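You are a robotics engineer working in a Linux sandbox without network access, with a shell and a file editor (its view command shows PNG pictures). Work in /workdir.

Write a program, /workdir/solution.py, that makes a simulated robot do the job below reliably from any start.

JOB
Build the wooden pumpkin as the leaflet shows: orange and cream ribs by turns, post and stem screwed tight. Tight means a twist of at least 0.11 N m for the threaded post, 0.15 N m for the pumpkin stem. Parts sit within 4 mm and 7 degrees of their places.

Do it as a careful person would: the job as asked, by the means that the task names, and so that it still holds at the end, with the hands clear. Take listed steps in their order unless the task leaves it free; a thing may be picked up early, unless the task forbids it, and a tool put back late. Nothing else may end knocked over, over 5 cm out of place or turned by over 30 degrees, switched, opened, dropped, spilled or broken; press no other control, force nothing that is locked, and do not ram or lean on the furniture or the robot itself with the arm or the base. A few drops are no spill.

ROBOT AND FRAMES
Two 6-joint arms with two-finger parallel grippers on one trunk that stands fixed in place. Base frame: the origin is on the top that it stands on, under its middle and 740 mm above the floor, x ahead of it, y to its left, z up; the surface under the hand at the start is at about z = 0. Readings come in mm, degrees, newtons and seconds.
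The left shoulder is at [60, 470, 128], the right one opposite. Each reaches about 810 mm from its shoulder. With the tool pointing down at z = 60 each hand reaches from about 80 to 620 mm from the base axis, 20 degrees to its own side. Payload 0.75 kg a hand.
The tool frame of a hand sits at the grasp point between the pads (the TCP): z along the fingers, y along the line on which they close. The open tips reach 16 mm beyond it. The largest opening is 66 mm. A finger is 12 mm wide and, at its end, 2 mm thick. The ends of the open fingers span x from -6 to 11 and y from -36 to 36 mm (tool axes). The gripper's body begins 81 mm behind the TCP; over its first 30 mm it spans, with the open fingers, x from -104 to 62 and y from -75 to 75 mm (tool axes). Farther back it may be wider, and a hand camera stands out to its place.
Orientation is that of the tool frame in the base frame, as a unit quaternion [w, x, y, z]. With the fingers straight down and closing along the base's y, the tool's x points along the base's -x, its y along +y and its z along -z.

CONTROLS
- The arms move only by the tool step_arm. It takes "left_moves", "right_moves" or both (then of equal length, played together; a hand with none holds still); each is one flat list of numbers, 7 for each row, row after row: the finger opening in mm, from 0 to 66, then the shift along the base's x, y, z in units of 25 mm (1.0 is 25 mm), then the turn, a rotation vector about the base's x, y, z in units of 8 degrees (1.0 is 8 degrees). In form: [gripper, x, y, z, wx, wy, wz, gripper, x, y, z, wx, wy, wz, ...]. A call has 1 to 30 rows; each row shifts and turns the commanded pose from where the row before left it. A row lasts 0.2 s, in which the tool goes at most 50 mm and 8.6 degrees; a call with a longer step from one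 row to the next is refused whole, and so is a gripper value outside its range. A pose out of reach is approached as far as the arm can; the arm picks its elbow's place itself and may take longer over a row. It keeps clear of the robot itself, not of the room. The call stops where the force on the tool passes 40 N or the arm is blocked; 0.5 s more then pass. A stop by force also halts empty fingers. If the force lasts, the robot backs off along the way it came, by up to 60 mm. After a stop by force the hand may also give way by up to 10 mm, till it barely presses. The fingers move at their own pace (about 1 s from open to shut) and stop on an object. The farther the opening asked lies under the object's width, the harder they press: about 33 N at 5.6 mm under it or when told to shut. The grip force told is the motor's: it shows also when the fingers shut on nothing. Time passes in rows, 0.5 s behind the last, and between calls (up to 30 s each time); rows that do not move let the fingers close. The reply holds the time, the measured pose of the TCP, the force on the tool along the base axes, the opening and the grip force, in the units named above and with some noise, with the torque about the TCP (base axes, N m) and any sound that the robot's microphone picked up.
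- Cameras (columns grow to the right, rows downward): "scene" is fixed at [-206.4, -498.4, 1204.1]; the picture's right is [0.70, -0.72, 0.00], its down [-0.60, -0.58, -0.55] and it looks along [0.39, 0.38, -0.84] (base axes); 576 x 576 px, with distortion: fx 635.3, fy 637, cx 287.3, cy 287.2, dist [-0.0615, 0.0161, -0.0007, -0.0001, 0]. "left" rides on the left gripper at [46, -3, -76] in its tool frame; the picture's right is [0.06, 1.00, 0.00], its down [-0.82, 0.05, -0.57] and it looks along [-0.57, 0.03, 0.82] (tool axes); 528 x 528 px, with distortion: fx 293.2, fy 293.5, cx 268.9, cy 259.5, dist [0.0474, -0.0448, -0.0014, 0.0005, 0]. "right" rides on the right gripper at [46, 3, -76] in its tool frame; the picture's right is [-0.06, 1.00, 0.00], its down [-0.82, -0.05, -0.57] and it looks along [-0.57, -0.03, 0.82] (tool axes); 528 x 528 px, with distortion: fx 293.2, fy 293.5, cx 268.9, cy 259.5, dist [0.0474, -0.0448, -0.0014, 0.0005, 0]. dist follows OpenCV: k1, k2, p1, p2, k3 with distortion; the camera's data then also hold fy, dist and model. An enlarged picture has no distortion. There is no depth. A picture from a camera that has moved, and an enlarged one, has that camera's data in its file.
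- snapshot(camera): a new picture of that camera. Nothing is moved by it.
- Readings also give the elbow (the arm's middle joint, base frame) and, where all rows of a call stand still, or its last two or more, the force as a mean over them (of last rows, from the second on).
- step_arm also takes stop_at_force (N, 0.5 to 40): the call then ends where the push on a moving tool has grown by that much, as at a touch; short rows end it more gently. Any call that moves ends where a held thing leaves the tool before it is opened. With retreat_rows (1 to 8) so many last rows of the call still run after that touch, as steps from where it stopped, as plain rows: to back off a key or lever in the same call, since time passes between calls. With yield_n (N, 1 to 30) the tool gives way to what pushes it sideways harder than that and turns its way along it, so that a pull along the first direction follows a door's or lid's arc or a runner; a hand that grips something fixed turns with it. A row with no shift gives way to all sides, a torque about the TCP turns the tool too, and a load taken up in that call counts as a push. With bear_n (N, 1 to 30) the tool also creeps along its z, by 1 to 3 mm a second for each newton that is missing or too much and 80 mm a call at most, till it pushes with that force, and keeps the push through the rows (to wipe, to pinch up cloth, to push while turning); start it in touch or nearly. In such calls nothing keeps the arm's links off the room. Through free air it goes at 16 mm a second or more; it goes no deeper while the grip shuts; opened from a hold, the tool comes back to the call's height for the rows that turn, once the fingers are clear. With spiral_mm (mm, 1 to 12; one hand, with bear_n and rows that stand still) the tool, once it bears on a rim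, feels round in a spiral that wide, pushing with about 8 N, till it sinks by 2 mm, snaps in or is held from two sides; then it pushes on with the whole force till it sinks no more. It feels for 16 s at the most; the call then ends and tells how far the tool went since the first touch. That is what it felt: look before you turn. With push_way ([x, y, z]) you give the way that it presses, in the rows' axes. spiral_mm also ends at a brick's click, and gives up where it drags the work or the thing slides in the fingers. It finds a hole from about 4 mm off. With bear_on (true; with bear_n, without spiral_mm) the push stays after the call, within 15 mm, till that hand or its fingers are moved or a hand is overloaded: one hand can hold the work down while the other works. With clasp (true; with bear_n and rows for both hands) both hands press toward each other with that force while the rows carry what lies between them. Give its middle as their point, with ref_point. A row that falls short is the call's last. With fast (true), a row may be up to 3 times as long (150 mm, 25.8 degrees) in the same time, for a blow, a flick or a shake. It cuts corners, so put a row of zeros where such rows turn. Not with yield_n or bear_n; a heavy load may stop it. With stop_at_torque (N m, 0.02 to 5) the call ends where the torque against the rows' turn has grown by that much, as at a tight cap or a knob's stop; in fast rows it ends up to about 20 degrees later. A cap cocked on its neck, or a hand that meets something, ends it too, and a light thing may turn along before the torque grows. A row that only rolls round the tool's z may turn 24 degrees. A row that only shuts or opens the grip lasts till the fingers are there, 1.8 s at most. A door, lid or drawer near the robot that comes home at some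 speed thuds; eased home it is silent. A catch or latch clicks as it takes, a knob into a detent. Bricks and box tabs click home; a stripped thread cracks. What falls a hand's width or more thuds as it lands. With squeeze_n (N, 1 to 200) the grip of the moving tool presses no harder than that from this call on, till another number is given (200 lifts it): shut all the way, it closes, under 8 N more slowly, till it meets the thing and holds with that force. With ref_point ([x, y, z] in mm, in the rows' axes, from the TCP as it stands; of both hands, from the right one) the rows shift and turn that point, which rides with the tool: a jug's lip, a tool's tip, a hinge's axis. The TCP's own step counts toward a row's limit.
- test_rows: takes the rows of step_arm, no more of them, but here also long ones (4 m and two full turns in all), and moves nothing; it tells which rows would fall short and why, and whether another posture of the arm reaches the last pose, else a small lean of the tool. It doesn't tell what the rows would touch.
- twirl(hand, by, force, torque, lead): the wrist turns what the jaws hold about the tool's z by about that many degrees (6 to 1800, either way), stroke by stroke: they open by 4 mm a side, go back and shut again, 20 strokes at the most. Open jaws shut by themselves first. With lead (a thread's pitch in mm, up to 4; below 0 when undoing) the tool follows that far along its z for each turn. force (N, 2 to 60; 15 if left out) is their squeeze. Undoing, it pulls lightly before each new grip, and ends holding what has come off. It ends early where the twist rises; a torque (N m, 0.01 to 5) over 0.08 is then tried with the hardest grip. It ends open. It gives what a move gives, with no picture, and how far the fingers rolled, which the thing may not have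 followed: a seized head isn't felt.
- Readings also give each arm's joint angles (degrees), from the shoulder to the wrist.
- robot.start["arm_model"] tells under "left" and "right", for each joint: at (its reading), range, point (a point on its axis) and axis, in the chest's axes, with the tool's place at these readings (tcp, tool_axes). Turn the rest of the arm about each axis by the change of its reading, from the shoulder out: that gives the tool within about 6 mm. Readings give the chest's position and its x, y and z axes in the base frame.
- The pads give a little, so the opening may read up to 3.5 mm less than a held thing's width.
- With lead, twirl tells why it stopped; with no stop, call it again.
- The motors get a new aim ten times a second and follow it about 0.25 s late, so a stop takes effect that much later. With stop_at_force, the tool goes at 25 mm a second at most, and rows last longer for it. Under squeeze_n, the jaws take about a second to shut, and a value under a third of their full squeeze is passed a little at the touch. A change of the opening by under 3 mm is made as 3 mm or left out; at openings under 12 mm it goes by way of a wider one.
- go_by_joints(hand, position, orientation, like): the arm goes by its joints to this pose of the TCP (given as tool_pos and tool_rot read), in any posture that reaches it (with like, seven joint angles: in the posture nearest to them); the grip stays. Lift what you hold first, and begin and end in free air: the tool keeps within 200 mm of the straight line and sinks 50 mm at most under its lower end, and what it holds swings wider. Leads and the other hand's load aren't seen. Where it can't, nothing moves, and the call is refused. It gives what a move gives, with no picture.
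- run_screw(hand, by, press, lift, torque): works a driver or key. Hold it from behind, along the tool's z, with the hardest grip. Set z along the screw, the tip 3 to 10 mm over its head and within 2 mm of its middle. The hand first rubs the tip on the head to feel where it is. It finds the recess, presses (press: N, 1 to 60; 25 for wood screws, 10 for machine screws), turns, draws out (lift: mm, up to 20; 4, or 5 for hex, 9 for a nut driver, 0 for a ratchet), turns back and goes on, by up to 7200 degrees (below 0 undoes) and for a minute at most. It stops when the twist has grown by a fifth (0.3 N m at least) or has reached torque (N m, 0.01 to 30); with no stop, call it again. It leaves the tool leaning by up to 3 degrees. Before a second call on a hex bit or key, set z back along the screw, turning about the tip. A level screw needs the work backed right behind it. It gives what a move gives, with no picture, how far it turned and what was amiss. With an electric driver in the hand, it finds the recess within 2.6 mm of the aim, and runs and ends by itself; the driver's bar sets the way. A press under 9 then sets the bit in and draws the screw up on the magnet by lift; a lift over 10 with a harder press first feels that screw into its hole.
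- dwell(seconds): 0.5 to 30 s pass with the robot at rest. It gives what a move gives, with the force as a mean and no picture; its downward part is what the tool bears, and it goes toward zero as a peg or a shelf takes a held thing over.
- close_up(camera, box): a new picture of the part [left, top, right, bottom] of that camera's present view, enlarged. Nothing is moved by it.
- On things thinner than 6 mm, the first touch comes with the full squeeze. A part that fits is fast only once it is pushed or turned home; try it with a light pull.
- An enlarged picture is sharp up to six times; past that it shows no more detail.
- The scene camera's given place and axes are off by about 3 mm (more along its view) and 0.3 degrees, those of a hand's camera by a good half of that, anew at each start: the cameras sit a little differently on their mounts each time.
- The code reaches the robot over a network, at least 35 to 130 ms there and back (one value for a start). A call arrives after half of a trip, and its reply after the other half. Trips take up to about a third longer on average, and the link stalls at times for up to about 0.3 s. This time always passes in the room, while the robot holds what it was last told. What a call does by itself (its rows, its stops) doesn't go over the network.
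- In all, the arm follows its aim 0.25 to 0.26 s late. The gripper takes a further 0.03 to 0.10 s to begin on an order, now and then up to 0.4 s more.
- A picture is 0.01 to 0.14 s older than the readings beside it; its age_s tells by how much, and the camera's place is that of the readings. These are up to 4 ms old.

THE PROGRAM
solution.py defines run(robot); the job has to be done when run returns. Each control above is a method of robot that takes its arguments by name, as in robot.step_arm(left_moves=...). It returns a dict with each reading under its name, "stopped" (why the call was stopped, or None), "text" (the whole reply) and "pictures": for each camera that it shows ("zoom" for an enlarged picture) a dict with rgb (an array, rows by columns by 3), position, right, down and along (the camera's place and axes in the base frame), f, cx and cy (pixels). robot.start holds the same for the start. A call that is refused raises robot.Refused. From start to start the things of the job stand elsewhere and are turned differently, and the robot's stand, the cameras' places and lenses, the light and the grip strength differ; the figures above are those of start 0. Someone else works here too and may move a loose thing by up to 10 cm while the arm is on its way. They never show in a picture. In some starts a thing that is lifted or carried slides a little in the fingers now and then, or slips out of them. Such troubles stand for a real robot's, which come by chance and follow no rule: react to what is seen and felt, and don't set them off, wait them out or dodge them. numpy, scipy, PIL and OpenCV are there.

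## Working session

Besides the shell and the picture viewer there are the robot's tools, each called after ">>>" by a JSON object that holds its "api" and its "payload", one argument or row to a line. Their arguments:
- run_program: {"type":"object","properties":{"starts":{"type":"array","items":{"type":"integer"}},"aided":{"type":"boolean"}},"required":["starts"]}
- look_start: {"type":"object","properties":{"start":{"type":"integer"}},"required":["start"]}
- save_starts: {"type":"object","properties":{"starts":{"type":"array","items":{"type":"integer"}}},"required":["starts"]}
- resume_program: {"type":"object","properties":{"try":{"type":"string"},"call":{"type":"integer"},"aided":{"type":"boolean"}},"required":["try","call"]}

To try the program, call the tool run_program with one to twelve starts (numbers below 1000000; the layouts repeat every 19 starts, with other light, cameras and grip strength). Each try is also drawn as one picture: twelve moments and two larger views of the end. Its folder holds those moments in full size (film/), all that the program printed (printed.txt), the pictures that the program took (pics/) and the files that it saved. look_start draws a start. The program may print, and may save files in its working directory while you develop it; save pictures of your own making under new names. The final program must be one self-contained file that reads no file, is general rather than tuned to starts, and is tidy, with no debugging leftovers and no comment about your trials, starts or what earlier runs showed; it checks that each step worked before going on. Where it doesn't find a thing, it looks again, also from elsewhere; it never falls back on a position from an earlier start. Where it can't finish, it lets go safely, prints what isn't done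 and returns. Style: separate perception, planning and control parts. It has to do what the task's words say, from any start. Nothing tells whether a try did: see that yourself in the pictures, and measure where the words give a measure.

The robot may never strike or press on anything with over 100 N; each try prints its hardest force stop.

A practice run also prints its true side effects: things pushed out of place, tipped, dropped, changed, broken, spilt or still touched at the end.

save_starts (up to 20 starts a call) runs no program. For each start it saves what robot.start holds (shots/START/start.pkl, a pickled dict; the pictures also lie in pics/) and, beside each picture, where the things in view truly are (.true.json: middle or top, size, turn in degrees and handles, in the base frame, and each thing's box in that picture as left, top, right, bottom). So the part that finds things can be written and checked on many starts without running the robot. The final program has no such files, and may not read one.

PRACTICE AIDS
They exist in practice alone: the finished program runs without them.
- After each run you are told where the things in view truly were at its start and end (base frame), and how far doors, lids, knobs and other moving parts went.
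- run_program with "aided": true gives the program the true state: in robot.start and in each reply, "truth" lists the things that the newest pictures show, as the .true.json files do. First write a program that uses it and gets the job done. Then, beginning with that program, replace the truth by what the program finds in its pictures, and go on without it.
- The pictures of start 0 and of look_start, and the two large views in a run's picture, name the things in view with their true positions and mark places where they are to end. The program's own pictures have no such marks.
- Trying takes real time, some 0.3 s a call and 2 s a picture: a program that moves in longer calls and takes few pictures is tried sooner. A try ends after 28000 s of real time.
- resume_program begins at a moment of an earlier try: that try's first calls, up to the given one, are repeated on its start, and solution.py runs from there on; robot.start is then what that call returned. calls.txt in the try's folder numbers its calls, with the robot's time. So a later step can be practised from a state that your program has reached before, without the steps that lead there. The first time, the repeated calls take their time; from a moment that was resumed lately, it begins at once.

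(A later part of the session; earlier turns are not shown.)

```bash
cd /workdir && cat src/g_kinematics.py src/h_planning.py
```

```text
# =====================================================================================
# Planning: the arm's kinematics
# =====================================================================================

def spins(axis, angles):
    """Poses that turn by these angles about y (axis 1) or z (axis 2)."""
    a, b = (axis + 1) % 3, (axis + 2) % 3
    result = np.zeros(np.shape(angles) + (4, 4))
    result[..., axis, axis] = result[..., 3, 3] = 1
    result[..., a, a] = result[..., b, b] = np.cos(angles * DEG)
    result[..., b, a] = np.sin(angles * DEG)
    result[..., a, b] = -result[..., b, a]
    return result


class Chain:
    """Waist, shoulder, elbow and a three-joint wrist. The methods take one posture or pose, or many."""
    AXES = (2, 1, 1, 2, 1, 2)
    INWARD_LIMIT, LEAST_BEND, LEAST_WRIST_BEND = 74.5, 20.0, 20.0

    def __init__(self, model, chest):
        used = [k for k, axis in enumerate(model["axis"]) if any(axis)]
        points = np.array(model["point"])[used] + chest
        self.shoulder = points[1]
        waist, lean = bearing(points[4] - points[1]), model["at"][1]
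        self.upper = (points[2] - points[1]) @ (turn(z=waist) @ turn(y=lean))[:3, :3] * [1, 0, 1]
        self.fore, self.palm = length(points[4] - points[2]), length(model["tcp"] + chest - points[4])
        self.steps = [shift(*self.shoulder), np.eye(4), shift(*self.upper), shift(z=self.fore), np.eye(4),
                      shift(z=self.palm)]
        self.outward = np.sign(self.shoulder[1])
        self.low, self.high = (np.array(model["range"])[used] + [4, -4]).T
        self.low[0], self.high[0] = sorted([-self.outward * self.INWARD_LIMIT, self.outward * 100])
        self.low[2], self.low[4] = self.LEAST_BEND, self.LEAST_WRIST_BEND

    def links(self, joints):
        """The poses of the six links; the last one is the tool's."""
        result, link = [], np.eye(4)
        for axis, step, angles in zip(self.AXES, self.steps, np.moveaxis(np.asarray(joints, float), -1, 0)):
            link = link @ step @ spins(axis, angles)
            result.append(link)
        return np.stack(result, -3)

    def tool(self, joints):
        return self.links(joints)[..., 5, :, :]

    def solve(self, tools):
        """The joints for poses of the tool, with the elbow up. Poses out of reach give a stretched arm."""
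        wrist = tools[..., :3, 3] - self.palm * tools[..., :3, 2] - self.shoulder
        upper, crook, span = length(self.upper), np.arctan2(self.upper[0], self.upper[2]), length(wrist)
        bend = np.arccos(np.clip((span ** 2 - upper ** 2 - self.fore ** 2) / (2 * upper * self.fore), -1, 1))
        lean = (np.arctan2(length(wrist[..., :2]), wrist[..., 2])
                - np.arctan2(self.fore * np.sin(bend), upper + self.fore * np.cos(bend)))
        waist = np.arctan2(wrist[..., 1], wrist[..., 0])
        rest = np.swapaxes(spins(2, waist / DEG) @ spins(1, (lean + bend) / DEG), -1, -2) @ tools
        return np.stack([waist, lean - crook, bend + crook, np.arctan2(rest[..., 1, 2], rest[..., 0, 2]),
                         np.arccos(np.clip(rest[..., 2, 2], -1, 1)),
                         np.arctan2(rest[..., 2, 1], -rest[..., 2, 0])], -1) / DEG

    def room(self, joints):
        """How many degrees the nearest joint is from its limit."""
        return np.minimum(joints - self.low, self.high - joints).min(-1)

    def axes(self, links):
        return np.stack([links[..., k, :3, axis] for k, axis in enumerate(self.AXES)], -2)

    def loads(self, joints):
        """The torque of the arm's weight on each joint, in N m."""
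        links = self.links(joints)
        places, result = links[..., :3, 3], 0
        gripper = (places[..., 4, :] + places[..., 5, :]) / 2
        for place, weight, bearers in ((places[..., 2, :], 8, 2), (places[..., 4, :], 6, 3), (gripper, 8, 5)):
            moments = np.cross(place[..., None, :] - places, -weight * UP / 1000)
            result = result + (moments * self.axes(links)).sum(-1) * (np.arange(6) < bearers)
        return result


class Calibration:
    """How far the joints truly are from their readings, how much they give under load, and where the camera sits."""
    SPREAD = np.array([0.4, 0.5, 0.6, 3, 3, 3] + [1e-3, 0.04, 0.06, 0.5, 0.5, 1e-3] + [1.7] * 3 + [0.17] * 3)

    def __init__(self, chain, mount):
        self.chain, self.given_mount, self.values = chain, mount, np.zeros(len(self.SPREAD))

    def true(self, read):
        return read + self.values[:6] + self.values[6:12] * self.chain.loads(read)

    def read(self, true):
        guess = true - self.values[:6]
        return guess + true - self.true(guess)

    def mount(self):
        return self.given_mount @ from_twist(self.values[12:])


Sighting = namedtuple("Sighting", "calibration read camera covariance")


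def calibrate(sightings, base):
    """Fit the arms to the camera poses that were seen relative to the base. Gives the base's pose and the misfits."""
    calibrations = list(dict.fromkeys(sighting.calibration for sighting in sightings))
    noise = np.diag([0.3] * 3 + [0.1] * 3) ** 2
    weights = [np.linalg.inv(np.linalg.cholesky(sighting.covariance + noise)) for sighting in sightings]

    def misfits(values):
        for calibration, own in zip(calibrations, values[3:].reshape(len(calibrations), -1)):
            calibration.values = own * Calibration.SPREAD
        place = base @ shift(10 * values[0], 10 * values[1]) @ turn(z=3 * values[2])
        return place, np.array([weight @ to_twist(inverse(place @ camera) @ own.chain.tool(own.true(read)) @ own.mount())
                                for weight, (own, read, camera, _) in zip(weights, sightings)])

    start = np.concatenate([np.zeros(3)] + [own.values / Calibration.SPREAD for own in calibrations])
    result = least_squares(lambda values: np.r_[misfits(values)[1].ravel(), values], start, loss="soft_l1", f_scale=2.5,
                           max_nfev=12)
    place, left = misfits(result.x)
    return place, length(left)


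# =====================================================================================
# Planning: clear paths, viewpoints and grasps
# =====================================================================================

OPEN = 66.0
LEVERS = np.array([8.0, 8.0, 7.0, 3.5, 4.5, 2.0])
UPPER_ARM = np.array([(0, 0, z, 42) for z in (70, 120, 170, 220, 265)] + [(25, 0, 295, 42)], float)
FOREARM = np.array([(0, 0, 0, 46), (0, 0, 50, 42), (0, 0, 100, 36), (0, 0, 145, 36), (0, 0, 190, 40),
                    (0, 0, 240, 46), (0, 0, 295, 50)], float)
PALM = np.array([(0, 0, -170, 40), (0, 0, -135, 36), (48, 0, -80, 16), (-48, 0, -125, 16), (-79, 0, -112, 30),
                 *((x, y, -100, 21) for x in (-11, 11) for y in (-36, -12, 12, 36))], float)
FINGER = np.array([(side * (5.5 + 0.28 * depth - radius), radius, 16 - depth, radius)
                   for depth, radius in ((1.5, 1.5), (6, 2.1), (11, 2.9), (17, 3.9), (24, 5), (33, 6.5), (44, 8.5),
                                         (57, 11), (76, 19)) for side in (-1, 0, 1)])


def hand_balls(opening):
    """The gripper as balls (x, y, z, radius) in the tool frame."""
    finger = FINGER + [0, opening / 2, 0, 0]
    return np.r_[PALM, finger, finger * [1, -1, 1, 1]]


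def placed(balls, places):
    """The balls in each of these poses."""
    middles = balls[:, :3] @ np.swapaxes(places[..., :3, :3], -1, -2) + places[..., None, :3, 3]
    return np.concatenate([middles, np.broadcast_to(balls[:, 3:], middles.shape[:-1] + (1,))], -1)


def arm_balls(chain, joints, opening):
    links = chain.links(joints)
    return np.concatenate([placed(UPPER_ARM, links[..., 1, :, :]), placed(FOREARM, links[..., 2, :, :]),
                           placed(hand_balls(opening), links[..., 5, :, :])], -2)


def gaps(balls, others):
    """The least gap between each set of balls and the other set, or the other sets one by one."""
    squares = ((balls[..., :3] ** 2).sum(-1)[..., None] + (others[..., :3] ** 2).sum(-1)[..., None, :]
               - 2 * balls[..., :3] @ np.swapaxes(others[..., :3], -1, -2))
    return (np.sqrt(np.maximum(squares, 0)) - balls[..., 3:] - others[..., None, :, 3]).min((-1, -2))


def travel_length(joints):
    """About how far the hand goes when the joints change by so much."""
    return length(joints * LEVERS)


def between(start, goal, step):
    count = int(travel_length(goal - start) / step) + 2
    return start + np.linspace(0, 1, count)[:, None] * (goal - start)


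class Space:
    """The room that an arm has among some bodies and the other arm's balls, with the points of its load."""
    FAR, MARGIN = 40.0, 22.0
    TABLE_WIDTH, TABLE_DEPTH, SIDE_HEIGHT = 590.0, 740.0, 230.0

    def __init__(self, chain, opening, bodies, others, load=np.zeros((0, 3))):
        self.chain, self.opening, self.others = chain, opening, others
        self.load = np.c_[load, np.ones(len(load))]
        self.bodies = [(body.shape, inverse(body.world()), carry(body.world(), body.shape.middle)) for body in bodies]

    def clearance(self, joints):
        joints = np.atleast_2d(joints)
        balls = np.concatenate([arm_balls(self.chain, joints, self.opening), placed(self.load, self.chain.tool(joints))], 1)
        upper, balls = balls[:, :len(UPPER_ARM)], balls[:, len(UPPER_ARM):]
        x, y, z, radius = np.moveaxis(balls, -1, 0)
        room = np.min([z, self.TABLE_DEPTH - x, np.maximum(self.TABLE_WIDTH - np.abs(y), z - self.SIDE_HEIGHT)], 0)
        room = np.minimum(room - radius, self.FAR)
        for shape, into, middle in self.bodies:
            near = length(balls[..., :3] - middle) - radius - shape.radius < room
            if near.any():
                room[near] = np.minimum(room[near], shape.distance(carry(into, balls[near, :3])) - radius[near])
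        room = np.minimum(room.min(1), gaps(balls[:, len(FOREARM):], upper))
        return np.minimum(room, gaps(balls, self.others)) if len(self.others) else room

    def path(self, start, goal, random):
        """Postures from start to goal that keep clear, less so near cramped ends; None if none are found."""
        ends = np.array([start, goal])
        end_room = self.clearance(ends) - 2

        def clear(one, other):
            for joints in (between(one, other, 45.0), between(one, other, 8.0)):
                need = (end_room + 0.12 * travel_length(joints[:, None] - ends)).min(1)
                if (self.clearance(joints) < np.minimum(need, self.MARGIN)).any():
                    return False
            return True

        corners = [start, goal] if clear(start, goal) else self._explore(start, goal, clear, random)
        if corners is None:
            return None
        for _ in range(30 if len(corners) > 2 else 0):
            dense = [joints for pair in zip(corners, corners[1:]) for joints in between(*pair, 60.0)[:-1]] + [goal]
            one, other = sorted(random.integers(len(dense), size=2))
            if other > one + 1 and clear(dense[one], dense[other]):
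                corners = dense[:one + 1] + dense[other:]
        return np.concatenate([between(*pair, 4.0)[:-1] for pair in zip(corners, corners[1:])] + [[goal]])

    def _explore(self, start, goal, clear, random):
        """Grow trees of clear moves from both ends till they meet."""
        trees = [[(start, None)], [(goal, None)]]

        def nearest(tree, joints):
            return tree[np.argmin(travel_length(np.array([node[0] for node in tree]) - joints))]

        def branch(node):
            return [] if node is None else [node[0]] + branch(node[1])

        for count in range(900):
            tree, other = trees[count % 2], trees[1 - count % 2]
            aim = tree[random.integers(len(tree))][0] + random.normal(size=6) * random.choice([15, 50, 120]) / LEVERS
            aim = np.clip(aim + random.random() * np.array([0, -14, 5, 0, 9, 0]), self.chain.low, self.chain.high)
            parent = nearest(tree, aim)
            if clear(parent[0], aim):
                tree.append((aim, parent))
                meeting = nearest(other, aim)
                if clear(aim, meeting[0]):
                    corners = branch(tree[-1])[::-1] + branch(meeting)
                    return corners[::-1] if count % 2 else corners
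        return None


def straight(chain, start, goal):
    """Postures that take the tool along the straight line between two poses."""
    twist = to_twist(inverse(start) @ goal)
    parts = np.linspace(0, 1, int(length(twist) / 2) + 2)
    return chain.solve(np.array([start @ from_twist(part * twist) for part in parts]))


def strain(chain, joints):
    """A cost that grows toward the joints' limits and is infinite beyond them."""
    room = chain.room(joints)
    return np.where(room < 0, np.inf, (np.maximum(18 - room, 0) / 10) ** 2)


def viewpoints(chain, mount, target, distances, elevations, rolls=(0,)):
    """The postures in which the hand's camera has the target just beyond the open fingers, and the tool's poses."""
    tools = np.array([
        shift(*target) @ turn(z=heading) @ turn(y=90 + elevation) @ turn(z=roll) @ shift(z=-distance) @ turn(y=12)
        @ shift(*-mount[:3, 3]) for heading in range(0, 360, 15) for elevation in elevations
        for distance in distances for roll in rolls])
    joints = chain.solve(tools)
    reached = chain.room(joints) > 3
    return joints[reached], tools[reached]


def opening_for(grasp):
    return min(OPEN, grasp.width + 20)


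Hold = namedtuple("Hold", "cost grasp place joints")
BACK_OFF = shift(z=-42)


def holds(chain, kind, grasps, places, rise):
    """For each grasp, the ways that an arm can hold a part at one of the places, come there and lift it; best first."""
    places = np.array([place @ spin for place in places for spin in kind.turns])
    tools = places[None] @ np.array([grasp.place for grasp in grasps])[:, None]
    joints = chain.solve(np.array([tools, tools @ BACK_OFF, shift(z=rise) @ tools]))
    costs = strain(chain, joints).mean(0) + (joints[0, ..., 5] / 130) ** 2 + (joints[0, ..., 3] / 100) ** 2
    costs[np.abs(joints - joints[0]).max((0, -1)) > 45] = np.inf
    return [[Hold(costs[g, p], grasp, places[p], joints[:, g, p]) for p in np.argsort(costs[g]) if costs[g, p] < np.inf]
            for g, grasp in enumerate(grasps)]


def clear_hold(choices, chain, bodies, least=2.5):
    """The best of some holds, all with one grasp, in which the hand touches nothing; a close call costs more."""
    if not choices:
        return None
    space = Space(chain, opening_for(choices[0].grasp), bodies, ())
    room = space.clearance(np.concatenate([hold.joints[:2] for hold in choices])).reshape(-1, 2).min(1)
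    return min((hold._replace(cost=hold.cost + max(0, 9 - gap) / 4) for hold, gap in zip(choices, room) if gap > least),
               key=first, default=None)


def meetings(giver, given, taker, taken, random):
    """Postures of two arms in which both hold one part, by the grasps `given` and `taken`; best first."""
    places = np.array([pose(rotation, (x, y, z)) for rotation in Rotation.random(400, random_state=random).as_matrix()
                       for x, y, z in random.uniform((260, -120, 200), (430, 120, 320), (6, 3))]) @ inverse(taken.place)
    giving = giver.solve(np.array([places @ given.place, places @ given.place @ BACK_OFF @ BACK_OFF]))
    taking = taker.solve(np.array([places @ taken.place, places @ taken.place @ BACK_OFF @ BACK_OFF]))
    costs = sum(strain(chain, joints).sum(0) + (joints[0, :, 3:] ** 2 / [100 ** 2, 200 ** 2, 130 ** 2]).sum(1)
                + np.where(np.abs(joints[1] - joints[0]).max(1) > 45, np.inf, 0)
                for chain, joints in ((giver, giving), (taker, taking)))
    return [(giving[:, k], taking[:, k]) for k in np.argsort(costs)[:40] if costs[k] < np.inf]
```

```bash
cd /workdir && cat src/i_control.py src/j_eyes.py
```

```text
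# =====================================================================================
# Control
# =====================================================================================

class Trouble(Exception):
    """A step did not work."""


class Dropped(Trouble):
    """The held part has left the fingers."""


class Arm:
    """Moves one arm. Poses and postures are true ones; the joints' play is taken up ahead of each move."""
    PLAY = np.array([0.3, 0.6, 0.4, 0.08, 0.08, 0.25])
    SAG = np.array([0, 0.14, 0.13, 0.5, 0.5, 0])
    LEAST_STEP = np.array([0.16, 0.2, 0.2, 0, 0, 0])
    ROWS, ROW_MM, ROW_DEGREES = 30, 34.0, 7.0

    def __init__(self, robot, side):
        self.robot, self.side, start = robot, side, robot.start
        self.chain = Chain(start["arm_model"][side], np.array(start["chest position"]))
        self.calibration = Calibration(self.chain, inverse(self._read_pose(start)) @ picture_pose(start["pictures"][side]))
        self.tool, self.fix = Frame(np.eye(4)), np.eye(4)
        self.pads, self.eye = Frame(np.eye(4), self.tool), Frame(np.eye(4), self.tool)
        self.part = self.grasp = None
        self.opening = OPEN
        self._note(start)
        self._rebase()

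    def _read_pose(self, reply):
        w, x, y, z = reply[f"{self.side}_tool_rot"]
        return pose(Rotation.from_quat([x, y, z, w]).as_matrix(), reply[f"{self.side}_tool_pos"])

    def _note(self, reply):
        self.gap, self.force = reply[f"{self.side}_opening"], np.array(reply[f"{self.side}_ft_force"])
        self._note_pose(self._read_pose(reply))

    def _note_pose(self, read_pose):
        self.read = self.chain.solve(read_pose)
        self.refresh()

    def note_picture(self, picture):
        self._note_pose(picture_pose(picture) @ inverse(self.calibration.given_mount))

    def _rebase(self):
        """Guess the robot's command, which was set anew, from the readings."""
        self.command, self.in_step = self.read - self.SAG * self.chain.loads(self.read), False
        self.wanted, self.play, self.owed = self.read, np.zeros(6), np.zeros(6)

    def fall_in_step(self):
        """Make the guessed command the robot's own, so that single joints can be moved alone. Needs free air."""
        if not self.in_step:
            self._rebase()
            tool = self.chain.tool(self.command)
            try:
                self._note(self.robot.go_by_joints(
                    hand=self.side, position=tool[:3, 3].tolist(), like=np.insert(self.command, 2, 0).tolist(),
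                    orientation=np.roll(Rotation.from_matrix(tool[:3, :3]).as_quat(), 1).tolist()))
                self.in_step = True
            except self.robot.Refused:
                pass

    def refresh(self):
        self.joints = self.calibration.true(self.read)
        self.tool.local, self.eye.local = self.fix @ self.chain.tool(self.joints), self.calibration.mount()

    def keep_fit(self):
        """Keep what a fit has found of the tool's pose, for the moves nearby."""
        self.fix = self.tool.local @ inverse(self.chain.tool(self.joints))

    def balls(self):
        balls = arm_balls(self.chain, self.joints, self.gap)
        return placed(balls, self.fix)

    def follow(self, path, room=None, pace=1.0):
        """Go through a dense row of postures, slowly at its ends and where there is little room."""
        tools = self.chain.tool(path)
        turns = Rotation.from_matrix(tools[1:, :3, :3] @ np.swapaxes(tools[:-1, :3, :3], 1, 2)).magnitude() / DEG
        steps = np.maximum(length(np.diff(tools[:, :3, 3], axis=0)), turns * self.ROW_MM / self.ROW_DEGREES) + 1e-6
        gone = np.cumsum(steps) - steps / 2
        speeds = np.minimum(pace * self.ROW_MM, 4 + 0.6 * np.minimum(gone, steps.sum() - gone))
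        if room is not None:
            speeds = np.minimum(speeds, np.maximum(6, 1.1 * minimum_filter1d(room, 15)[1:]))
        times = np.r_[0, np.cumsum(steps / speeds)]
        moments = np.linspace(0, times[-1], int(times[-1]) + 2)[1:]
        postures = self.calibration.read(np.array([np.interp(moments, times, joint) for joint in path.T]).T)
        self.ease()
        for group in np.array_split(postures, 1 + len(postures) // self.ROWS):
            self._play([self._row(posture) for posture in group] + [self._row(group[-1])])

    def _row(self, wanted):
        play = np.clip(self.play + 6 * (wanted - self.wanted), -self.PLAY, self.PLAY)
        command = self.command + wanted - self.wanted + play - self.play
        self.wanted, self.play = wanted, play
        return self._row_to(command)

    def _row_to(self, command):
        before, after = self.chain.tool([self.command, command])
        self.command = command
        spin = Rotation.from_matrix(after[:3, :3] @ before[:3, :3].T).as_rotvec() / DEG
        return [self.opening, *(after[:3, 3] - before[:3, 3]) / 25, *spin / 8]

    def _play(self, rows, **options):
        reply = self.robot.step_arm(**{f"{self.side}_moves": [float(value) for row in rows for value in row]}, **options)
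        self._note(reply)
        short = any("out of reach" in key for key in reply)
        if reply["stopped"] or short:
            self._rebase()
        if self.part and not self.holding():
            raise Dropped(f"the {self.part.name} slipped out of the {self.side} hand")
        if reply["stopped"] or short:
            raise Trouble(f"the {self.side} arm stopped: {reply['stopped'] or 'out of reach'}")
        return reply

    def holding(self):
        return self.gap > self.grasp.width - max(3.5, 0.3 * self.grasp.width)

    def grip(self, opening):
        if opening != self.opening:
            self.opening = opening
            self._play([[opening, 0, 0, 0, 0, 0, 0]])

    def take(self, part, grasp):
        """Shut the fingers on a part, which rides on the hand from then on."""
        self.grip(0.0)
        self.grasp = grasp
        if not self.holding() or self.gap > grasp.width + 3:
            self.grip(opening_for(grasp))
            raise Trouble(f"the {self.side} hand missed the {part.name}")
        self.part, self.pads.local = part, np.eye(4)
        part.frame.parent, part.frame.local = self.pads, inverse(grasp.place)

    def let_go(self):
        self.part = None
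        self.grip(opening_for(self.grasp))

    def in_hand(self):
        """The pose of the held part in the tool frame."""
        return self.pads.local @ self.part.frame.local

    def slide(self, place, pace=0.4):
        """Take the tool straight to a pose."""
        path = straight(self.chain, self.chain.tool(self.joints), inverse(self.fix) @ place)
        if self.chain.room(path).min() < min(self.chain.room(path[0]), -2.5) or np.abs(np.diff(path, axis=0)).max() > 20:
            raise Trouble(f"the {self.side} arm can't go straight there")
        self.follow(path, pace=pace)

    def push(self, by):
        """Shift the command straight down. What the tool does not follow is owed, and makes it press."""
        start, read, count = self.chain.tool(self.command), self.read, int(abs(by) / 2.5) + 1
        way = (self.chain.tool(read) @ inverse(self.chain.tool(self.joints)))[:3, 2]
        commands = self.chain.solve(np.array([shift(*-way * by * (k + 1) / count) @ start for k in range(count)]))
        self.owed = self.owed + commands[-1] - self.command + read
        self._play([[*self._row_to(command)[:4], 0, 0, 0] for command in commands] + [[self.opening] + [0] * 6])
        self.owed = self.owed - self.read

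    def overtravel(self):
        """How many mm the pushes have gone farther than the tool."""
        return self.chain.tool(self.read)[2, 3] - self.chain.tool(self.read + self.owed)[2, 3]

    def ease(self):
        """Stop pressing."""
        strain = self.play + self.owed
        self.play, self.owed = np.clip(strain, -self.PLAY, self.PLAY), np.zeros(6)
        if np.abs(strain - self.play).max() > 0.1:
            self._play([self._row_to(self.command + self.play - strain)])
        self.wanted = self.read

    def roll(self, to, step=20.0):
        """Turn the last joint alone to an angle. Gives the torque that it then bears, friction included."""
        count = int(abs(to - self.command[5]) / step) + 1
        commands = [np.r_[self.command[:5], angle] for angle in np.linspace(self.command[5], to, count + 1)[1:]]
        reply = self._play([[self.opening, 0, 0, 0, *self._row_to(command)[4:]] for command in commands])
        return -self.chain.tool(self.read)[:3, 2] @ reply[f"{self.side}_ft_torque"]

    def settle(self, place, tip=(0, 0, 0), within=0.5):
        """Bring the tool to a pose nearby. The wrist makes up for the big joints' sticking, as seen at `tip`."""
        aim = inverse(self.fix) @ place
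        goal, scale = self.chain.solve(aim), np.array([within, within, 3 * within, 0.6, 0.6, 0.6])

        def miss(joints):
            tool = self.chain.tool(joints)
            return np.r_[carry(tool, tip) - carry(aim, tip), to_twist(tool @ inverse(aim))[3:]] / scale

        for _ in range(6):
            if np.abs(miss(self.joints)).max() < 1:
                return
            joints = np.where(np.abs(goal - self.joints) > self.LEAST_STEP, goal, self.joints)
            slopes = np.array([miss(joints + 0.1 * step) - miss(joints) for step in np.eye(6)[3:]]).T / 0.1
            joints[3:] -= np.linalg.lstsq(slopes, miss(joints), rcond=None)[0]
            if np.abs(joints - self.joints).max() < 0.06:
                return
            self.follow(between(self.joints, joints, 1.0))


# =====================================================================================
# Perception: keeping the world in line with what the cameras show
# =====================================================================================

class Camera:
    """The scene camera, or the one on an arm."""

    def __init__(self, robot, name, arm=None):
        picture = robot.start["pictures"][name]
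        self.robot, self.name, self.arm = robot, name, arm
        self.frame = arm.eye if arm else Frame(picture_pose(picture))
        self.lens = View(picture, self.frame, np.zeros(3) if arm else None)

    def view(self, points=None, margin=12.0):
        """A new picture: the whole one, or an enlarged one of these points."""
        if points is None:
            picture = self.robot.snapshot(camera=self.name)["pictures"][self.name]
        else:
            size = self.lens.size[0]
            pixels = np.clip(self.lens.project(points), 0, size)
            half = np.ptp(pixels, axis=0).max() / 2 + margin * self.lens.scale(points.mean(0))
            half = np.clip(half, size / 12, size / 2 - 1)
            middle = np.clip((pixels.min(0) + pixels.max(0)) / 2, half, size - half)
            box = np.r_[middle - half, middle + half].tolist()
            picture = self.robot.close_up(camera=self.name, box=box)["pictures"]["zoom"]
        if self.arm:
            self.arm.note_picture(picture)
        return View(picture, self.frame, self.lens.table_colour)


class Eyes:
    """Finds things and measures their poses, and with them those of the hands."""
    HAND_SLACK = (1.5, 1.5, 1.5, 0.5, 0.5, 0.5)
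    SCENE_SLACK = (0.5, 0.5, 2, 0.1, 0.1, 0.05)
    PAD_SLACK = (3, 1, 3, 1, 4, 1)
    SEATED_SLACK = (0.3, 0.3, 0.5, 1, 1, 1)
    LOOSE_SLACK = (4, 4, 4, 5, 5, 5)
    TABLE = (330, 0), (330, 560)

    def __init__(self, robot, world, arms):
        self.world, self.arms = world, arms
        self.scene = Camera(robot, "scene")
        self.cameras = {arm: Camera(robot, arm.side, arm) for arm in arms}

    def balls(self):
        return np.concatenate([arm.balls() for arm in self.arms])

    def fit(self, views, things, reach=4.0, loose=()):
        """Fit things, the hands that hold or see them and the scene camera to the views."""
        slacks = {}
        for thing in things:
            holder = next((arm for arm in self.arms if arm.pads is thing.frame.parent), None)
            spin = np.array([1, 1, 1, 1, 1, not thing.kind.round])
            if holder:
                slacks.update({holder.pads: self.PAD_SLACK, holder.tool: self.HAND_SLACK})
            elif thing in loose:
                slacks[thing.frame] = self.LOOSE_SLACK * spin
            elif thing.frame.parent:
                slacks[thing.frame] = self.SEATED_SLACK * spin
            else:
                steep = np.abs(thing.world()[2, :3]) > 0.9
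                slacks[thing.frame] = np.r_[reach * ~steep, 2 * reach * steep]
        for view in views:
            if view.frame.parent:
                slacks[view.frame.parent] = self.HAND_SLACK
            elif len(views) > 1:
                slacks[view.frame] = self.SCENE_SLACK
        fit = Fit(views, [body for thing in things for body in thing.bodies], slacks,
                  Blockers(self.world.bodies(), self.balls()), reach)
        for arm in self.arms:
            arm.keep_fit()
        return fit

    def search(self, view, thing, spots=None):
        """The best score and pose of a thing, with what it bears, on the table."""
        group = self.world.group(thing)
        others = view.covered(self.world.bodies(without=group))
        search = Search(view, thing.frame, [member.body for member in group],
                        others | view.covered(balls=self.balls()), others)
        step = np.clip(thing.body.shape.radius / 5, 4, 12)
        rests = thing.kind.rests if len(group) == 1 or len(thing.kind.rests) > 1 else spun(thing.kind.rests[0], 10)
        return search.on_ground(rests, ground_spots(*(spots or self.TABLE), step), step, 12 * (len(rests) > 1))

    def turn_to_slots(self, view, thing):
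        """Turn a round thing whose slots are empty so that they lie where the view shows them."""
        if thing.kind.slots and len(self.world.group(thing)) == 1:
            by = slot_bearing(view, thing.world(), *thing.kind.slots)
            thing.frame.put(thing.world() @ turn(z=wrap(by, 360 / thing.kind.slots[2])))

    def confirm(self, camera, thing):
        """Measure a thing on the table, with what it bears, in an enlarged picture; say whether it is there."""
        group = self.world.group(thing)
        view = camera.view(np.concatenate([member.points() for member in group]), margin=25)
        starts = [member.frame.local for member in group]
        fit = self.fit([view], group, reach=9)
        if thing.kind.slots and fit.support(thing.body, rims=True) < 0.5:
            self.turn_to_slots(view, thing)
            fit = self.fit([view], group, reach=3)
        if np.mean([fit.support(member.body) for member in group]) > 0.45:
            return True
        for member, start in zip(group, starts):
            member.frame.local = start
        return False

    def find(self, camera, things, spots=None):
        """Look for missing things in one picture. Those that show best are taken first."""
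        view, world = camera.view(), self.world
        scores = {thing: self.search(view, thing, spots)[0] + thing.body.shape.radius / 200 for thing in things}
        for thing in sorted(things, key=scores.get, reverse=True):
            score, place = self.search(view, thing, spots)
            if score > 0.25:
                thing.frame.put(place)
                world.missing.remove(thing)
                if not self.confirm(camera, thing):
                    world.missing.append(thing)

    def note_leaflet(self):
        view = self.scene.view()
        outline = find_leaflet(view, view.covered(balls=self.balls()))
        if outline is not None:
            self.world.add_obstacle(outline, LEAFLET_HEIGHT)

    def sight_base(self, arm):
        """Where the arm's camera is, as told by the base; None if the base does not show."""
        camera, base = self.cameras[arm], self.world.base
        view = camera.view()
        if not camera.lens.table_colour.any():
            view.table_colour = camera.lens.table_colour = view.find_table_colour()
        view.frame = Frame(arm.eye.world())
        search = Search(view, base.frame, [base.body], view.covered(balls=self.balls()))
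        _, place = search.polish(base.world(), (16, 16, 0, 0, 0, 0))
        place = place @ turn(z=wrap(slot_bearing(view, place, *BASE_KIND.slots), 45))
        view.frame.put(base.world() @ inverse(place) @ view.frame.world())
        blockers = Blockers(self.world.bodies(), placed(self.balls(), view.frame.world() @ inverse(arm.eye.world())))
        for reach in (10, 3):
            fit = Fit([view], base.bodies, {view.frame: (25, 25, 25, 6, 6, 6)}, blockers, reach)
        if min(fit.support(base.body), fit.support(base.body, rims=True)) > 0.55:
            return Sighting(arm.calibration, arm.read, inverse(base.world()) @ view.frame.world(),
                            np.linalg.inv(fit.information))
        return None

    def aim_scene(self):
        """Correct the scene camera by the base."""
        base = self.world.base
        view = self.scene.view(base.points(), margin=30)
        fit = Fit([view], base.bodies, {view.frame: (3, 3, 5, 0.3, 0.3, 0.3)},
                  Blockers(self.world.bodies(), self.balls()), reach=12)
        if fit.support(base.body) < 0.5:
            fit.undo()

    def look_at(self, arm, part):
        """Measure a part, and what it stands in, from the arm's camera; say whether it shows where it should."""
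        carrier = self.world.carrier(part)
        things = self.world.group(carrier)
        view = self.cameras[arm].view(np.r_[part.points(), carrier.points()])
        fit = self.fit([view], things, loose=[part] if tilt(part.world()) > 10 else [])
        return fit.support(part.body) > 0.4

    def gauge(self, part, onto, target, loose=()):
        """Measure a part against the thing that takes it, near the point `target`, with all the cameras."""
        things = list(dict.fromkeys([part, *self.world.group(self.world.carrier(onto))]))
        points = np.r_[part.points(), target + 45 * np.r_[np.eye(3)[:2], -np.eye(3)[:2]]]
        cameras = [camera for camera in (self.scene, *self.cameras.values())
                   if camera.lens.contains(camera.lens.project(target))]
        return self.fit([camera.view(points) for camera in cameras], things, reach=5, loose=loose)
```

```bash
cd /workdir && cat src/k_cell.py src/l_hands.py src/m_job.py
```

```text
# =====================================================================================
# Control: the two arms among the things
# =====================================================================================

class Cell:
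    """Moves the arms clear of all things and of each other, and takes them where they can see."""

    def __init__(self, robot):
        self.arms = [Arm(robot, side) for side in ("left", "right")]
        self.world = World([arm.chain.shoulder for arm in self.arms])
        self.eyes = Eyes(robot, self.world, self.arms)
        self.random, self.sightings = np.random.default_rng(0), []

    def other(self, arm):
        return self.arms[1 - self.arms.index(arm)]

    def space(self, arm, others=None):
        load = carry(arm.in_hand(), arm.part.kind.points) if arm.part else np.zeros((0, 3))
        return Space(arm.chain, arm.gap, self.world.bodies(without=[arm.part]),
                     self.other(arm).balls() if others is None else others, load)

    def travel(self, arm, goal):
        """Take an arm to a posture. The other one, if it is empty, makes way."""
        other = self.other(arm)
        arm.fall_in_step()
        if not other.part and gaps(arm_balls(arm.chain, goal, arm.gap), other.balls()) < Space.MARGIN:
            self.park(other)
        for last in (False, True):
            space = self.space(arm)
            path = space.path(arm.joints, goal, self.random)
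            if path is not None:
                arm.fix = np.eye(4)
                return arm.follow(path, space.clearance(path))
            if last or other.part:
                raise Trouble(f"the {arm.side} arm finds no clear way")
            self.park(other)

    def park(self, arm, swing=30.0):
        """Take an arm up and out to its side."""
        arm.fall_in_step()
        space = self.space(arm)
        path = space.path(arm.joints, np.array([arm.chain.outward * swing, -15, 85, 0, 100, 0]), self.random)
        if path is None:
            raise Trouble(f"the {arm.side} arm finds no clear way")
        arm.fix = np.eye(4)
        arm.follow(path, space.clearance(path))

    def vantages(self, arm, points, near, others=None, facing=None):
        """Postures from which the arm's camera sees the points, best first.

        They should be `near` a posture, clear of the balls `others`, and look along `facing` if that is given.
        """
        target, mount = points.mean(0), arm.calibration.mount()
        joints, tools = viewpoints(arm.chain, mount, target, (180, 230, 300), (20, 35, 50, 65, 80))
        room = self.space(arm, others).clearance(joints)
        joints, eyes = joints[room > 25], (tools @ mount)[room > 25, :3, 3]
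        blockers = Blockers(self.world.bodies(), self.other(arm).balls())
        scores = np.array([1 - blockers.hide(points, eye).mean() for eye in eyes]) * (230 / length(eyes - target)) ** 0.5
        if facing is not None:
            scores *= 0.3 + facing(unit(target - eyes))
        return joints[np.argsort(travel_length(joints - near) / 4000 + strain(arm.chain, joints) / 30 - scores)]

    def survey(self):
        """Find all the things on the table, and learn how the arms and cameras truly stand."""
        for arm in self.arms:
            self.park(arm)
        self.eyes.note_leaflet()
        self.find_missing()
        for arm in self.arms:
            self.sight_base(arm)
        self.eyes.aim_scene()
        for thing in self.world.things[1:]:
            if thing.frame.parent is None:
                self.eyes.confirm(self.eyes.scene, thing)

    def find_missing(self):
        self.eyes.find(self.eyes.scene, list(self.world.missing))
        if self.world.missing:
            raise Trouble("not found: " + ", ".join(thing.name for thing in self.world.missing))

    def sight_base(self, arm, wanted=5):
        """Look at the base in postures that differ much, and calibrate the arms by that."""
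        base = self.world.base
        joints, tools = viewpoints(arm.chain, arm.calibration.mount(), base.world()[:3, 3], (240, 290),
                                   (45, 60, 75), (-60, 0, 60))
        good = (self.space(arm).clearance(joints) > 35) & (arm.chain.room(joints) > 8)
        joints, steepness = joints[good], -(tools @ arm.calibration.mount())[good, 2, 2]
        merits, count = steepness - length(joints[:, 3:]) / 1000, 0
        apart = np.full(len(joints), np.inf)
        for _ in range(2 * wanted):
            goal = joints[np.argmax(merits)]
            self.travel(arm, goal)
            sighting = self.eyes.sight_base(arm)
            if sighting:
                self.sightings.append(sighting)
                base.frame.put(calibrate(self.sightings, base.world())[0])
                for each in self.arms:
                    each.refresh()
                count += 1
                if count == wanted:
                    return self.park(arm)
            merits = apart = np.minimum(apart, length((joints - goal) * [2, 2, 2, 1, 1.5, 0.6]))
        raise Trouble(f"the {arm.side} hand's camera does not show the base")


# =====================================================================================
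# Control: picking a part up and putting it in its place
# =====================================================================================

Plan = namedtuple("Plan", "cost arm grasp")


class Hands(Cell):
    """Handles one part at a time. A seat is a part's final pose in the frame of the thing that takes it."""
    LIFT, HOVER, STROKE = 30.0, 16.0, 160.0
    again = False

    def plan(self, part, places):
        """The best arm and grasp that take a part from where it is to one of the places."""
        kind, bodies, options = part.kind, self.world.bodies(), []
        for arm in self.arms:
            picks = holds(arm.chain, kind, kind.grasps, [part.world()], self.LIFT)
            puts = holds(arm.chain, kind, kind.grasps, places, kind.depth + self.HOVER)
            options += [(grasp.cost + pick[0].cost + put[0].cost, arm, grasp, pick, put)
                        for grasp, pick, put in zip(kind.grasps, picks, puts) if pick and put]
        best = Plan(np.inf, None, None)
        for least, arm, grasp, *ends in sorted(options, key=first):
            if least < best.cost:
                ends = [clear_hold(choices, arm.chain, bodies) for choices in ends]
                if all(ends):
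                    best = min(best, Plan(grasp.cost + ends[0].cost + ends[1].cost, arm, grasp), key=first)
        return best

    def hold(self, arm, part, grasp, places, rise):
        hold = clear_hold(holds(arm.chain, part.kind, [grasp], places, rise)[0], arm.chain,
                          self.world.bodies(without=[part]), least=1.0)
        if hold is None:
            raise Trouble(f"the {arm.side} hand has no room to hold the {part.name}")
        return hold

    def inspect(self, arm, part, near):
        """Go and look at a part with the arm's camera."""
        for joints in self.vantages(arm, thinned(part.points(), 30), near)[:2]:
            self.travel(arm, joints)
            if self.eyes.look_at(arm, part):
                return
        raise Trouble(f"the {part.name} is not where it was")

    def reach_for(self, arm, part, grasp):
        """Bring the open fingers round a part."""
        self.inspect(arm, part, self.hold(arm, part, grasp, [part.world()], self.LIFT).joints[1])
        hold = self.hold(arm, part, grasp, [part.world()], self.LIFT)
        tool = inverse(part.world()) @ hold.place @ grasp.place
        arm.grip(opening_for(grasp))
        self.travel(arm, hold.joints[1])
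        if not self.eyes.look_at(arm, part):
            raise Trouble(f"the {part.name} is not where it was")
        arm.settle(part.world() @ tool @ BACK_OFF, within=1.0)
        arm.slide(part.world() @ tool)
        arm.settle(part.world() @ tool)

    def pick(self, arm, part, grasp):
        self.reach_for(arm, part, grasp)
        arm.take(part, grasp)
        arm.slide(shift(z=self.LIFT) @ arm.tool.world())

    def watch(self, arm, target):
        """Take the other arm to where it sees the lower end of the held part from the side."""
        watcher, part = self.other(arm), arm.part
        points = part.points()
        points = np.r_[thinned(points[points[:, 2] < points[:, 2].min() + 35], 20), target + 6 * np.eye(3)]
        swept = np.r_[arm.balls(), arm.balls() - [0, 0, 40, 0], arm.balls() + [0, 0, 40, 0]]
        across = arm.tool.world()[:3, 1]
        vantages = self.vantages(watcher, points, watcher.joints, swept,
                                 lambda ways: 0.6 * np.abs(ways @ across) + 0.4 * length(ways[:, :2]))
        if len(vantages):
            watcher.grip(OPEN)
            self.travel(watcher, vantages[0])

    def offset(self, part, onto, seat):
        """Where the part's tip is from the mouth of its place."""
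        return carry(part.world(), part.kind.tip) - carry(onto.world() @ seat, part.kind.tip) - part.kind.depth * UP

    def aim(self, arm, onto, seat, gap):
        """Bring the held part's tip right over its place, `gap` above it, by the joints' readings."""
        kind = arm.part.kind
        arm.settle(shift(z=kind.depth + gap) @ onto.world() @ seat @ inverse(arm.in_hand()),
                   carry(arm.in_hand(), kind.tip))

    def gauge(self, part, onto, seat, loose=()):
        return self.eyes.gauge(part, onto, carry(shift(z=part.kind.depth) @ onto.world() @ seat, part.kind.tip), loose)

    def align(self, arm, onto, seat, gap, within):
        """Aim till the cameras confirm it."""
        part = arm.part
        for _ in range(4):
            fit = self.gauge(part, onto, seat)
            offset = self.offset(part, onto, seat)
            turned = to_twist(part.world() @ inverse(onto.world() @ seat))[3:]
            say("   offset", offset, turned, "doubt", round(fit.doubt(part.body, part.kind.tip, onto.body), 2), "pads", to_twist(arm.pads.local))
            if length(offset[:2]) < within and abs(offset[2] - gap) < max(1.5, gap / 3) and np.abs(turned).max() < 1.2:
                return
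            self.aim(arm, onto, seat, gap)

    def hover(self, arm, onto, seats):
        part, kind = arm.part, arm.part.kind
        grasp = arm.grasp._replace(place=inverse(arm.in_hand()))
        hold = self.hold(arm, part, grasp, [onto.world() @ seat for seat in seats], kind.depth + self.HOVER)
        seat = inverse(onto.world()) @ hold.place
        self.travel(arm, hold.joints[2])
        self.watch(arm, carry(shift(z=kind.depth) @ hold.place, kind.tip))
        self.align(arm, onto, seat, self.HOVER, within=2.0)
        return seat

    def press_in(self, arm, onto, seat):
        """Push the held part down till it stops; tell how deep it has gone."""
        part = arm.part
        for _ in range(40):
            before = self.offset(part, onto, seat)
            if before[2] > 1.0 and length(before[:2]) > 1.0 + 0.3 * max(before[2] - 3, 0):
                self.aim(arm, onto, seat, max(before[2], 2.0))
                say("   aimed", self.offset(part, onto, seat))
                continue
            arm.push(2.0 if before[2] > -3 else 4.0)
            after = self.offset(part, onto, seat)
            say("   pushed", after, "over", round(arm.overtravel(), 1), arm.force, arm.gap)
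            if arm.overtravel() > (10 if after[2] > -3 else 14) and before[2] - after[2] < 0.7:
                break
        return -self.offset(part, onto, seat)[2]

    def insert(self, arm, onto, seat):
        part, depth = arm.part, arm.part.kind.entry
        for _ in range(5):
            arm.slide(shift(z=part.kind.depth + 5) @ onto.world() @ seat @ inverse(arm.in_hand()), pace=0.15)
            self.gauge(part, onto, seat)
            if self.press_in(arm, onto, seat) > depth - 2:
                arm.ease()
                self.gauge(part, onto, seat)
                say("   in", self.offset(part, onto, seat), to_twist(inverse(onto.world() @ seat) @ part.world()))
                if -self.offset(part, onto, seat)[2] > depth - 2:
                    return
        raise Trouble(f"the {part.name} does not go in")

    def release(self, arm, onto):
        part = arm.part
        arm.ease()
        part.frame.attach(onto.frame)
        arm.let_go()
        arm.slide(arm.tool.world() @ BACK_OFF)

    def screw_down(self, arm, part, onto, seat, twist):
        """Turn a part stroke by stroke, with the hand upright over it. Gives the twist that it has borne."""
        grasp, free, best = part.kind.grasps[0], [], 0.0
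        self.reach_for(arm, part, grasp)
        arm.grip(grasp.width + 16)
        for stroke in range(16):
            arm.roll(-self.STROKE if best == 0 else -40)
            self.gauge(part, onto, seat, loose=[part])
            say("   at", to_twist(inverse(onto.world() @ seat) @ part.world()))
            tool = part.world() @ grasp.place
            arm.settle(tool @ turn(z=bearing((inverse(tool) @ arm.tool.world())[:3, 0])), within=0.7)
            arm.grip(0.0)
            if best == 0:
                arm.push(3.0)
                while best == 0 and arm.command[5] < self.STROKE - 10:
                    free.append(arm.roll(arm.command[5] + 20, step=8))
                    if len(free) > 4 and free[-1] > np.median(free) + 0.07:
                        best = free[-1] - np.median(free)
                say("   free", np.array(free[-16:]))
            else:
                twists = np.array([arm.roll(arm.command[5] + 5, step=3) for _ in range(8)]) - np.median(free)
                say("   twists", twists)
                best = max(best, np.minimum(twists[1:], twists[:-1]).max())
            arm.ease()
            arm.grip(grasp.width + 16)
            if best > twist + 0.04 and stroke and self.again:
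                break
            self.again = best > 0
        arm.slide(arm.tool.world() @ BACK_OFF)
        return best


# =====================================================================================
# The job
# =====================================================================================

SLOTS = [turn(z=45 * slot) @ shift(SLOT_RADIUS) for slot in range(8)]


class Job(Hands):
    def mount(self, part, onto, seats):
        plan = self.plan(part, [onto.world() @ seat for seat in seats])
        if plan.arm is None:
            raise Trouble(f"no hand can take the {part.name} to its place")
        self.pick(plan.arm, part, plan.grasp)
        seat = self.hover(plan.arm, onto, seats)
        self.insert(plan.arm, onto, seat)
        self.release(plan.arm, onto)
        fit = self.gauge(part, onto, seat, loose=[part])
        say("   MOUNTED", part.name, fit.support(part.body), to_twist(inverse(onto.world() @ seat) @ part.world()))
        return seat

    def tighten(self, part, onto, seat, twist):
        costs = {arm: min((hold.cost for hold in holds(arm.chain, part.kind, part.kind.grasps[:1], [part.world()], 0)[0]),
                          default=np.inf) for arm in self.arms}
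        arm = min(costs, key=costs.get)
        if gaps(self.other(arm).balls(), np.array([[*carry(part.world(), (0, 0, 230)), 130]])) < 0:
            self.park(self.other(arm))
        say("   TWIST", self.screw_down(arm, part, onto, seat, twist))
        part.frame.local = seat

    def share_slots(self):
        """Give each rib the slot that is easiest to reach, the colours by turns."""
        ribs, base = self.world.ribs, self.world.base.world()
        costs = np.minimum([[self.plan(rib, [base @ seat]).cost for seat in SLOTS] for rib in ribs], 100)
        orange = np.array([rib.material == "orange" for rib in ribs])
        options = [costs + 1000 * (orange[:, None] != (np.arange(8) % 2 == parity)) for parity in (0, 1)]
        best = min(options, key=lambda option: option[linear_sum_assignment(option)].sum())
        say(best[linear_sum_assignment(best)])
        return dict(zip(ribs, linear_sum_assignment(best)[1]))
```

```bash
cd /workdir && cat dbg.py x7.py mk.sh; cat p1.py | head -60
```

```text
# ---- development aids ----
import time as _time, pickle as _pickle, os as _os, traceback as _tb
np.set_printoptions(linewidth=220, suppress=True, precision=2)
class _D: n=0; truth={}; t0=_time.process_time(); clock=0; pics=0; log=[]; cell=None; save=True
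def say(*a): print(f"[{_D.n:3d} {_D.clock:5.0f}s cpu{_time.process_time()-_D.t0:4.0f}]", *a, flush=True)
class Spy:
    def __init__(s, robot): s.r=robot; s.start=robot.start; s.Refused=robot.Refused; s._truth(robot.start)
    def _truth(s, r):
        t=r.get('truth')
        if t: _D.truth=t['things'] if isinstance(t,dict) else t
    def __getattr__(s, name):
        def call(**k):
            r=getattr(s.r,name)(**k); _D.n+=1; _D.clock=r.get('clock',_D.clock); s._truth(r); _D.last=r
            if 'right_ft_torque' in r: _D.move=r
            if r.get('stopped'): say('STOPPED',name,r['stopped'])
            for a in r:
                if a not in('stopped','text','truth','pictures','taken','clock') and not a.startswith(('left_','right_','chest')) and 'joints allow' not in a and 'times;' not in a: say('NOTE',name,a,':',r[a])
            return r
        return call
def _overlay(fit,view,size=528):
    im=view.rgb.copy(); 
    for c in fit.contours:
        if c.view is not view: continue
        uv=view.project(c.points,c.body.world())
        for p,o in zip(uv,c.hits()): cv2.circle(im,tuple(np.round(p*16).astype(int)),14,(0,255,0) if o else (255,0,255),-1,cv2.LINE_AA,4)
    return cv2.resize(im,(size,size),interpolation=cv2.INTER_AREA)
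_Fit=Fit
class Fit(_Fit):
    def __init__(s,views,bodies,slacks,blockers,reach=6.0):
        _Fit.__init__(s,views,bodies,slacks,blockers,reach)
        names={}
        if _D.cell:
            names={t.frame:t.name for t in _D.cell.world.things}
            for a in _D.cell.arms: names[a.tool]=a.side; names[a.pads]='pads'
        _D.pics+=1; tag=f'f{_D.n:04d}_{_D.pics}'
        big=[(names.get(f,'cam'),c) for f,c in zip(s.frames,s.changes) if np.abs(c).max()>0.6]
        say('  fit',tag,' '.join(f"{names.get(b.frame,'?').split()[-1]}:"+'/'.join(f'{s.support(b,v):.2f}' for v in views) for b in bodies if b.material),'|',' '.join(f'{n}{np.round(c,1)}' for n,c in big))
        if _D.save: cv2.imwrite(tag+'.jpg',np.hstack([_overlay(s,v) for v in views])[...,::-1],[cv2.IMWRITE_JPEG_QUALITY,88])
_cell_init=Cell.__init__
def _ci(s,robot): _D.cell=s; _cell_init(s,robot)
Cell.__init__=_ci
def trace(cls,*names):
    for name in names:
        def wrap_(f,name=name):
            def g(s,*a,**k):
                say(name,*[getattr(x,'name',getattr(x,'side','')) for x in (s,*a) if hasattr(x,'name') or hasattr(x,'side')])
                try: return f(s,*a,**k)
                except Trouble as e: say('TROUBLE in',name,':',e); raise
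            return g
        setattr(cls,name,wrap_(getattr(cls,name)))
def truth(*words):
    for t in _D.truth:
        if any(w in t['name'] for w in words): say('  truth',t['name'],t['centre'],'yaw',t['yaw'],'tilt',t['tilt'],t['foot_top_z'])
def show_world(cell):
    for t in cell.world.things:
        if t.frame.parent is None: say('  world',t.name,t.world()[:3,3],round(bearing(t.world()[:,0]),1),'MISSING' if t in cell.world.missing else '')
_calibrate=calibrate
def calibrate(sightings,base):
    p,m=_calibrate(sightings,base); say('  calib',p[:2,3],round(bearing(p[:,0]),2),m,sightings[-1].calibration.values); return p,m
def dump(cell,name):
    """checkpoint of the program's knowledge"""
    w=cell.world; frames=[t.frame for t in w.things]+[a.pads for a in cell.arms]
    st=dict(things=[(t.frame.local,None if t.frame.parent is None else frames.index(t.frame.parent)) for t in w.things],missing=[w.things.index(t) for t in w.missing],
        fixtures=w.fixtures[3:] and [(b.shape.facets[0][0][:,:2],b.shape.far) for b in w.fixtures[3:]],scene=cell.eyes.scene.frame.local,
        arms=[dict(d={k:getattr(a,k) for k in('fix','opening','command','in_step','wanted','play','owed','read','gap')},cal=a.calibration.values,pads=a.pads.local,colour=cell.eyes.cameras[a].lens.table_colour,
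                   part=a.part and w.things.index(a.part),grasp=a.grasp and tuple(a.grasp)) for a in cell.arms],extra=getattr(cell,'extra',None))
    _pickle.dump(st,open(name+'.pkl','wb')); say('CHECKPOINT',name,'call',_D.n)
def load(cls,robot,start,path):
    spy=Spy(robot); spy.start=_pickle.load(open(f'/workdir/shots/{start}/start.pkl','rb')); cell=cls(spy); st=_pickle.load(open(path,'rb'))
    w=cell.world; frames=[t.frame for t in w.things]+[a.pads for a in cell.arms]
    for t,(l,p) in zip(w.things,st['things']): t.frame.local=l; t.frame.parent=None if p is None else frames[p]
    w.missing=[w.things[k] for k in st['missing']]
    for o,h in st['fixtures']: w.add_obstacle(o,h)
    cell.eyes.scene.frame.local=st['scene']; cell.extra=st['extra']
    for a,d in zip(cell.arms,st['arms']):
        a.__dict__.update(d['d']); a.calibration.values=d['cal']; a.pads.local=d['pads']; cell.eyes.cameras[a].lens.table_colour=d['colour']
        a.part=None if d['part'] is None else w.things[d['part']]; a.grasp=d['grasp'] and Grasp(*d['grasp']); a.refresh()
    return cell
trace(Hands,'pick','hover','release','reach_for')
def run(robot):
    c=Job(Spy(robot)); w=c.world
    try:
        _D.save=False; c.survey(); _D.save=True; dump(c,'survey')
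        seat=c.mount(w.post,w.base,[np.eye(4)]); c.tighten(w.post,w.base,np.eye(4),POST_TWIST); dump(c,'post')
        sl=c.share_slots(); c.extra=[sl[r] for r in w.ribs]
        for k,r in enumerate(sorted(w.ribs,key=lambda r:r.material!='orange')): c.mount(r,w.base,[SLOTS[sl[r]]]); dump(c,f'rib{k}')
        c.mount(w.crown,w.post,[turn(z=45*sl[r])@shift(z=116) for r in w.ribs if r.material=='orange']); dump(c,'crown')
        c.mount(w.stem,w.post,[shift(z=137)]); dump(c,'stem'); c.again=False; c.tighten(w.stem,w.post,shift(z=137),STEM_TWIST); dump(c,'tight')
        for k,l in enumerate(w.leaves): c.mount(l,w.crown,[turn(z=180*k)@shift(21,0,21)])
        for a in c.arms: c.park(a)
    except Exception: print(_tb.format_exc())
    print(' '*1500)
#!/bin/bash
# build an experiment: library files + script
cat "$@" > /workdir/solution.py
import sys,time; exec(''.join(open(f).read() for f in sorted(__import__('glob').glob('src/[a-y]_*.py'))))
import pickle,glob,json
np.set_printoptions(precision=2,suppress=True,linewidth=200)
def say(*a): print(*a)
class R: pass
def offline(s):
    r=R(); r.start=pickle.load(open(f'shots/{s}/start.pkl','rb')); c=Job(r); w=c.world
    T=[t for f in glob.glob(f'shots/{s}/pics/*.true.json') for t in json.load(open(f))['things']]
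    names={'round pumpkin base':w.base,'long rib rack':w.holders[0],'short rib rack':w.holders[1],'leaf block':w.holders[2],'green crown':w.crown,'pumpkin stem':w.stem}
    for t in T:
        if t['name'] in names:
            W=shift(*t['centre'])@turn(z=t['yaw']); n=t['name']
            names[n].frame.local=W@shift(z=5) if 'base' in n else W@turn(z=-90)@shift(z=-11) if 'rack' in n or 'block' in n else W@shift(z=-t['size'][2]/2)
            if names[n] in w.missing: w.missing.remove(names[n])
    return c
if __name__=='__main__':
  for s in map(int,sys.argv[1:]):
    c=offline(s); w=c.world; t0=time.time(); out=[]
    print('start',s,w.base.world()[:2,3],'missing',[t.name for t in w.missing])
    def do(part,onto,seats):
        if w.carrier(part) in w.missing: out.append(part.name+':?')
        else:
            p=c.plan(part,[onto.world()@x for x in seats]); out.append(f"{part.name}:{p.arm and p.arm.side[0]}{p.cost:.1f}/{p.grasp and 180-tilt(p.grasp.place) or 0:.0f}")
        part.frame.parent,part.frame.local=onto.frame,seats[0]
        if part in w.missing: w.missing.remove(part)
        if part.kind.round: out.append(str([round(float(min((h.cost for h in holds(a.chain,part.kind,part.kind.grasps[:1],[shift(z=5)@part.world()],0)[0]),default=np.inf)),1) for a in c.arms]))
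    do(w.post,w.base,[np.eye(4)])
    sl=c.share_slots()
    for r in sorted(w.ribs,key=lambda r:r.material!='orange'): do(r,w.base,[SLOTS[sl[r]]])
    do(w.crown,w.post,[turn(z=45*sl[r])@shift(z=116) for r in w.ribs if r.material=='orange'])
    do(w.stem,w.post,[shift(z=137)])
    for k,l in enumerate(w.leaves): do(l,w.crown,[turn(z=180*k)@shift(21,0,21)])
    print(' '.join(out).replace('orange rib','o').replace('cream rib','c'),f'{time.time()-t0:.0f}s')
```

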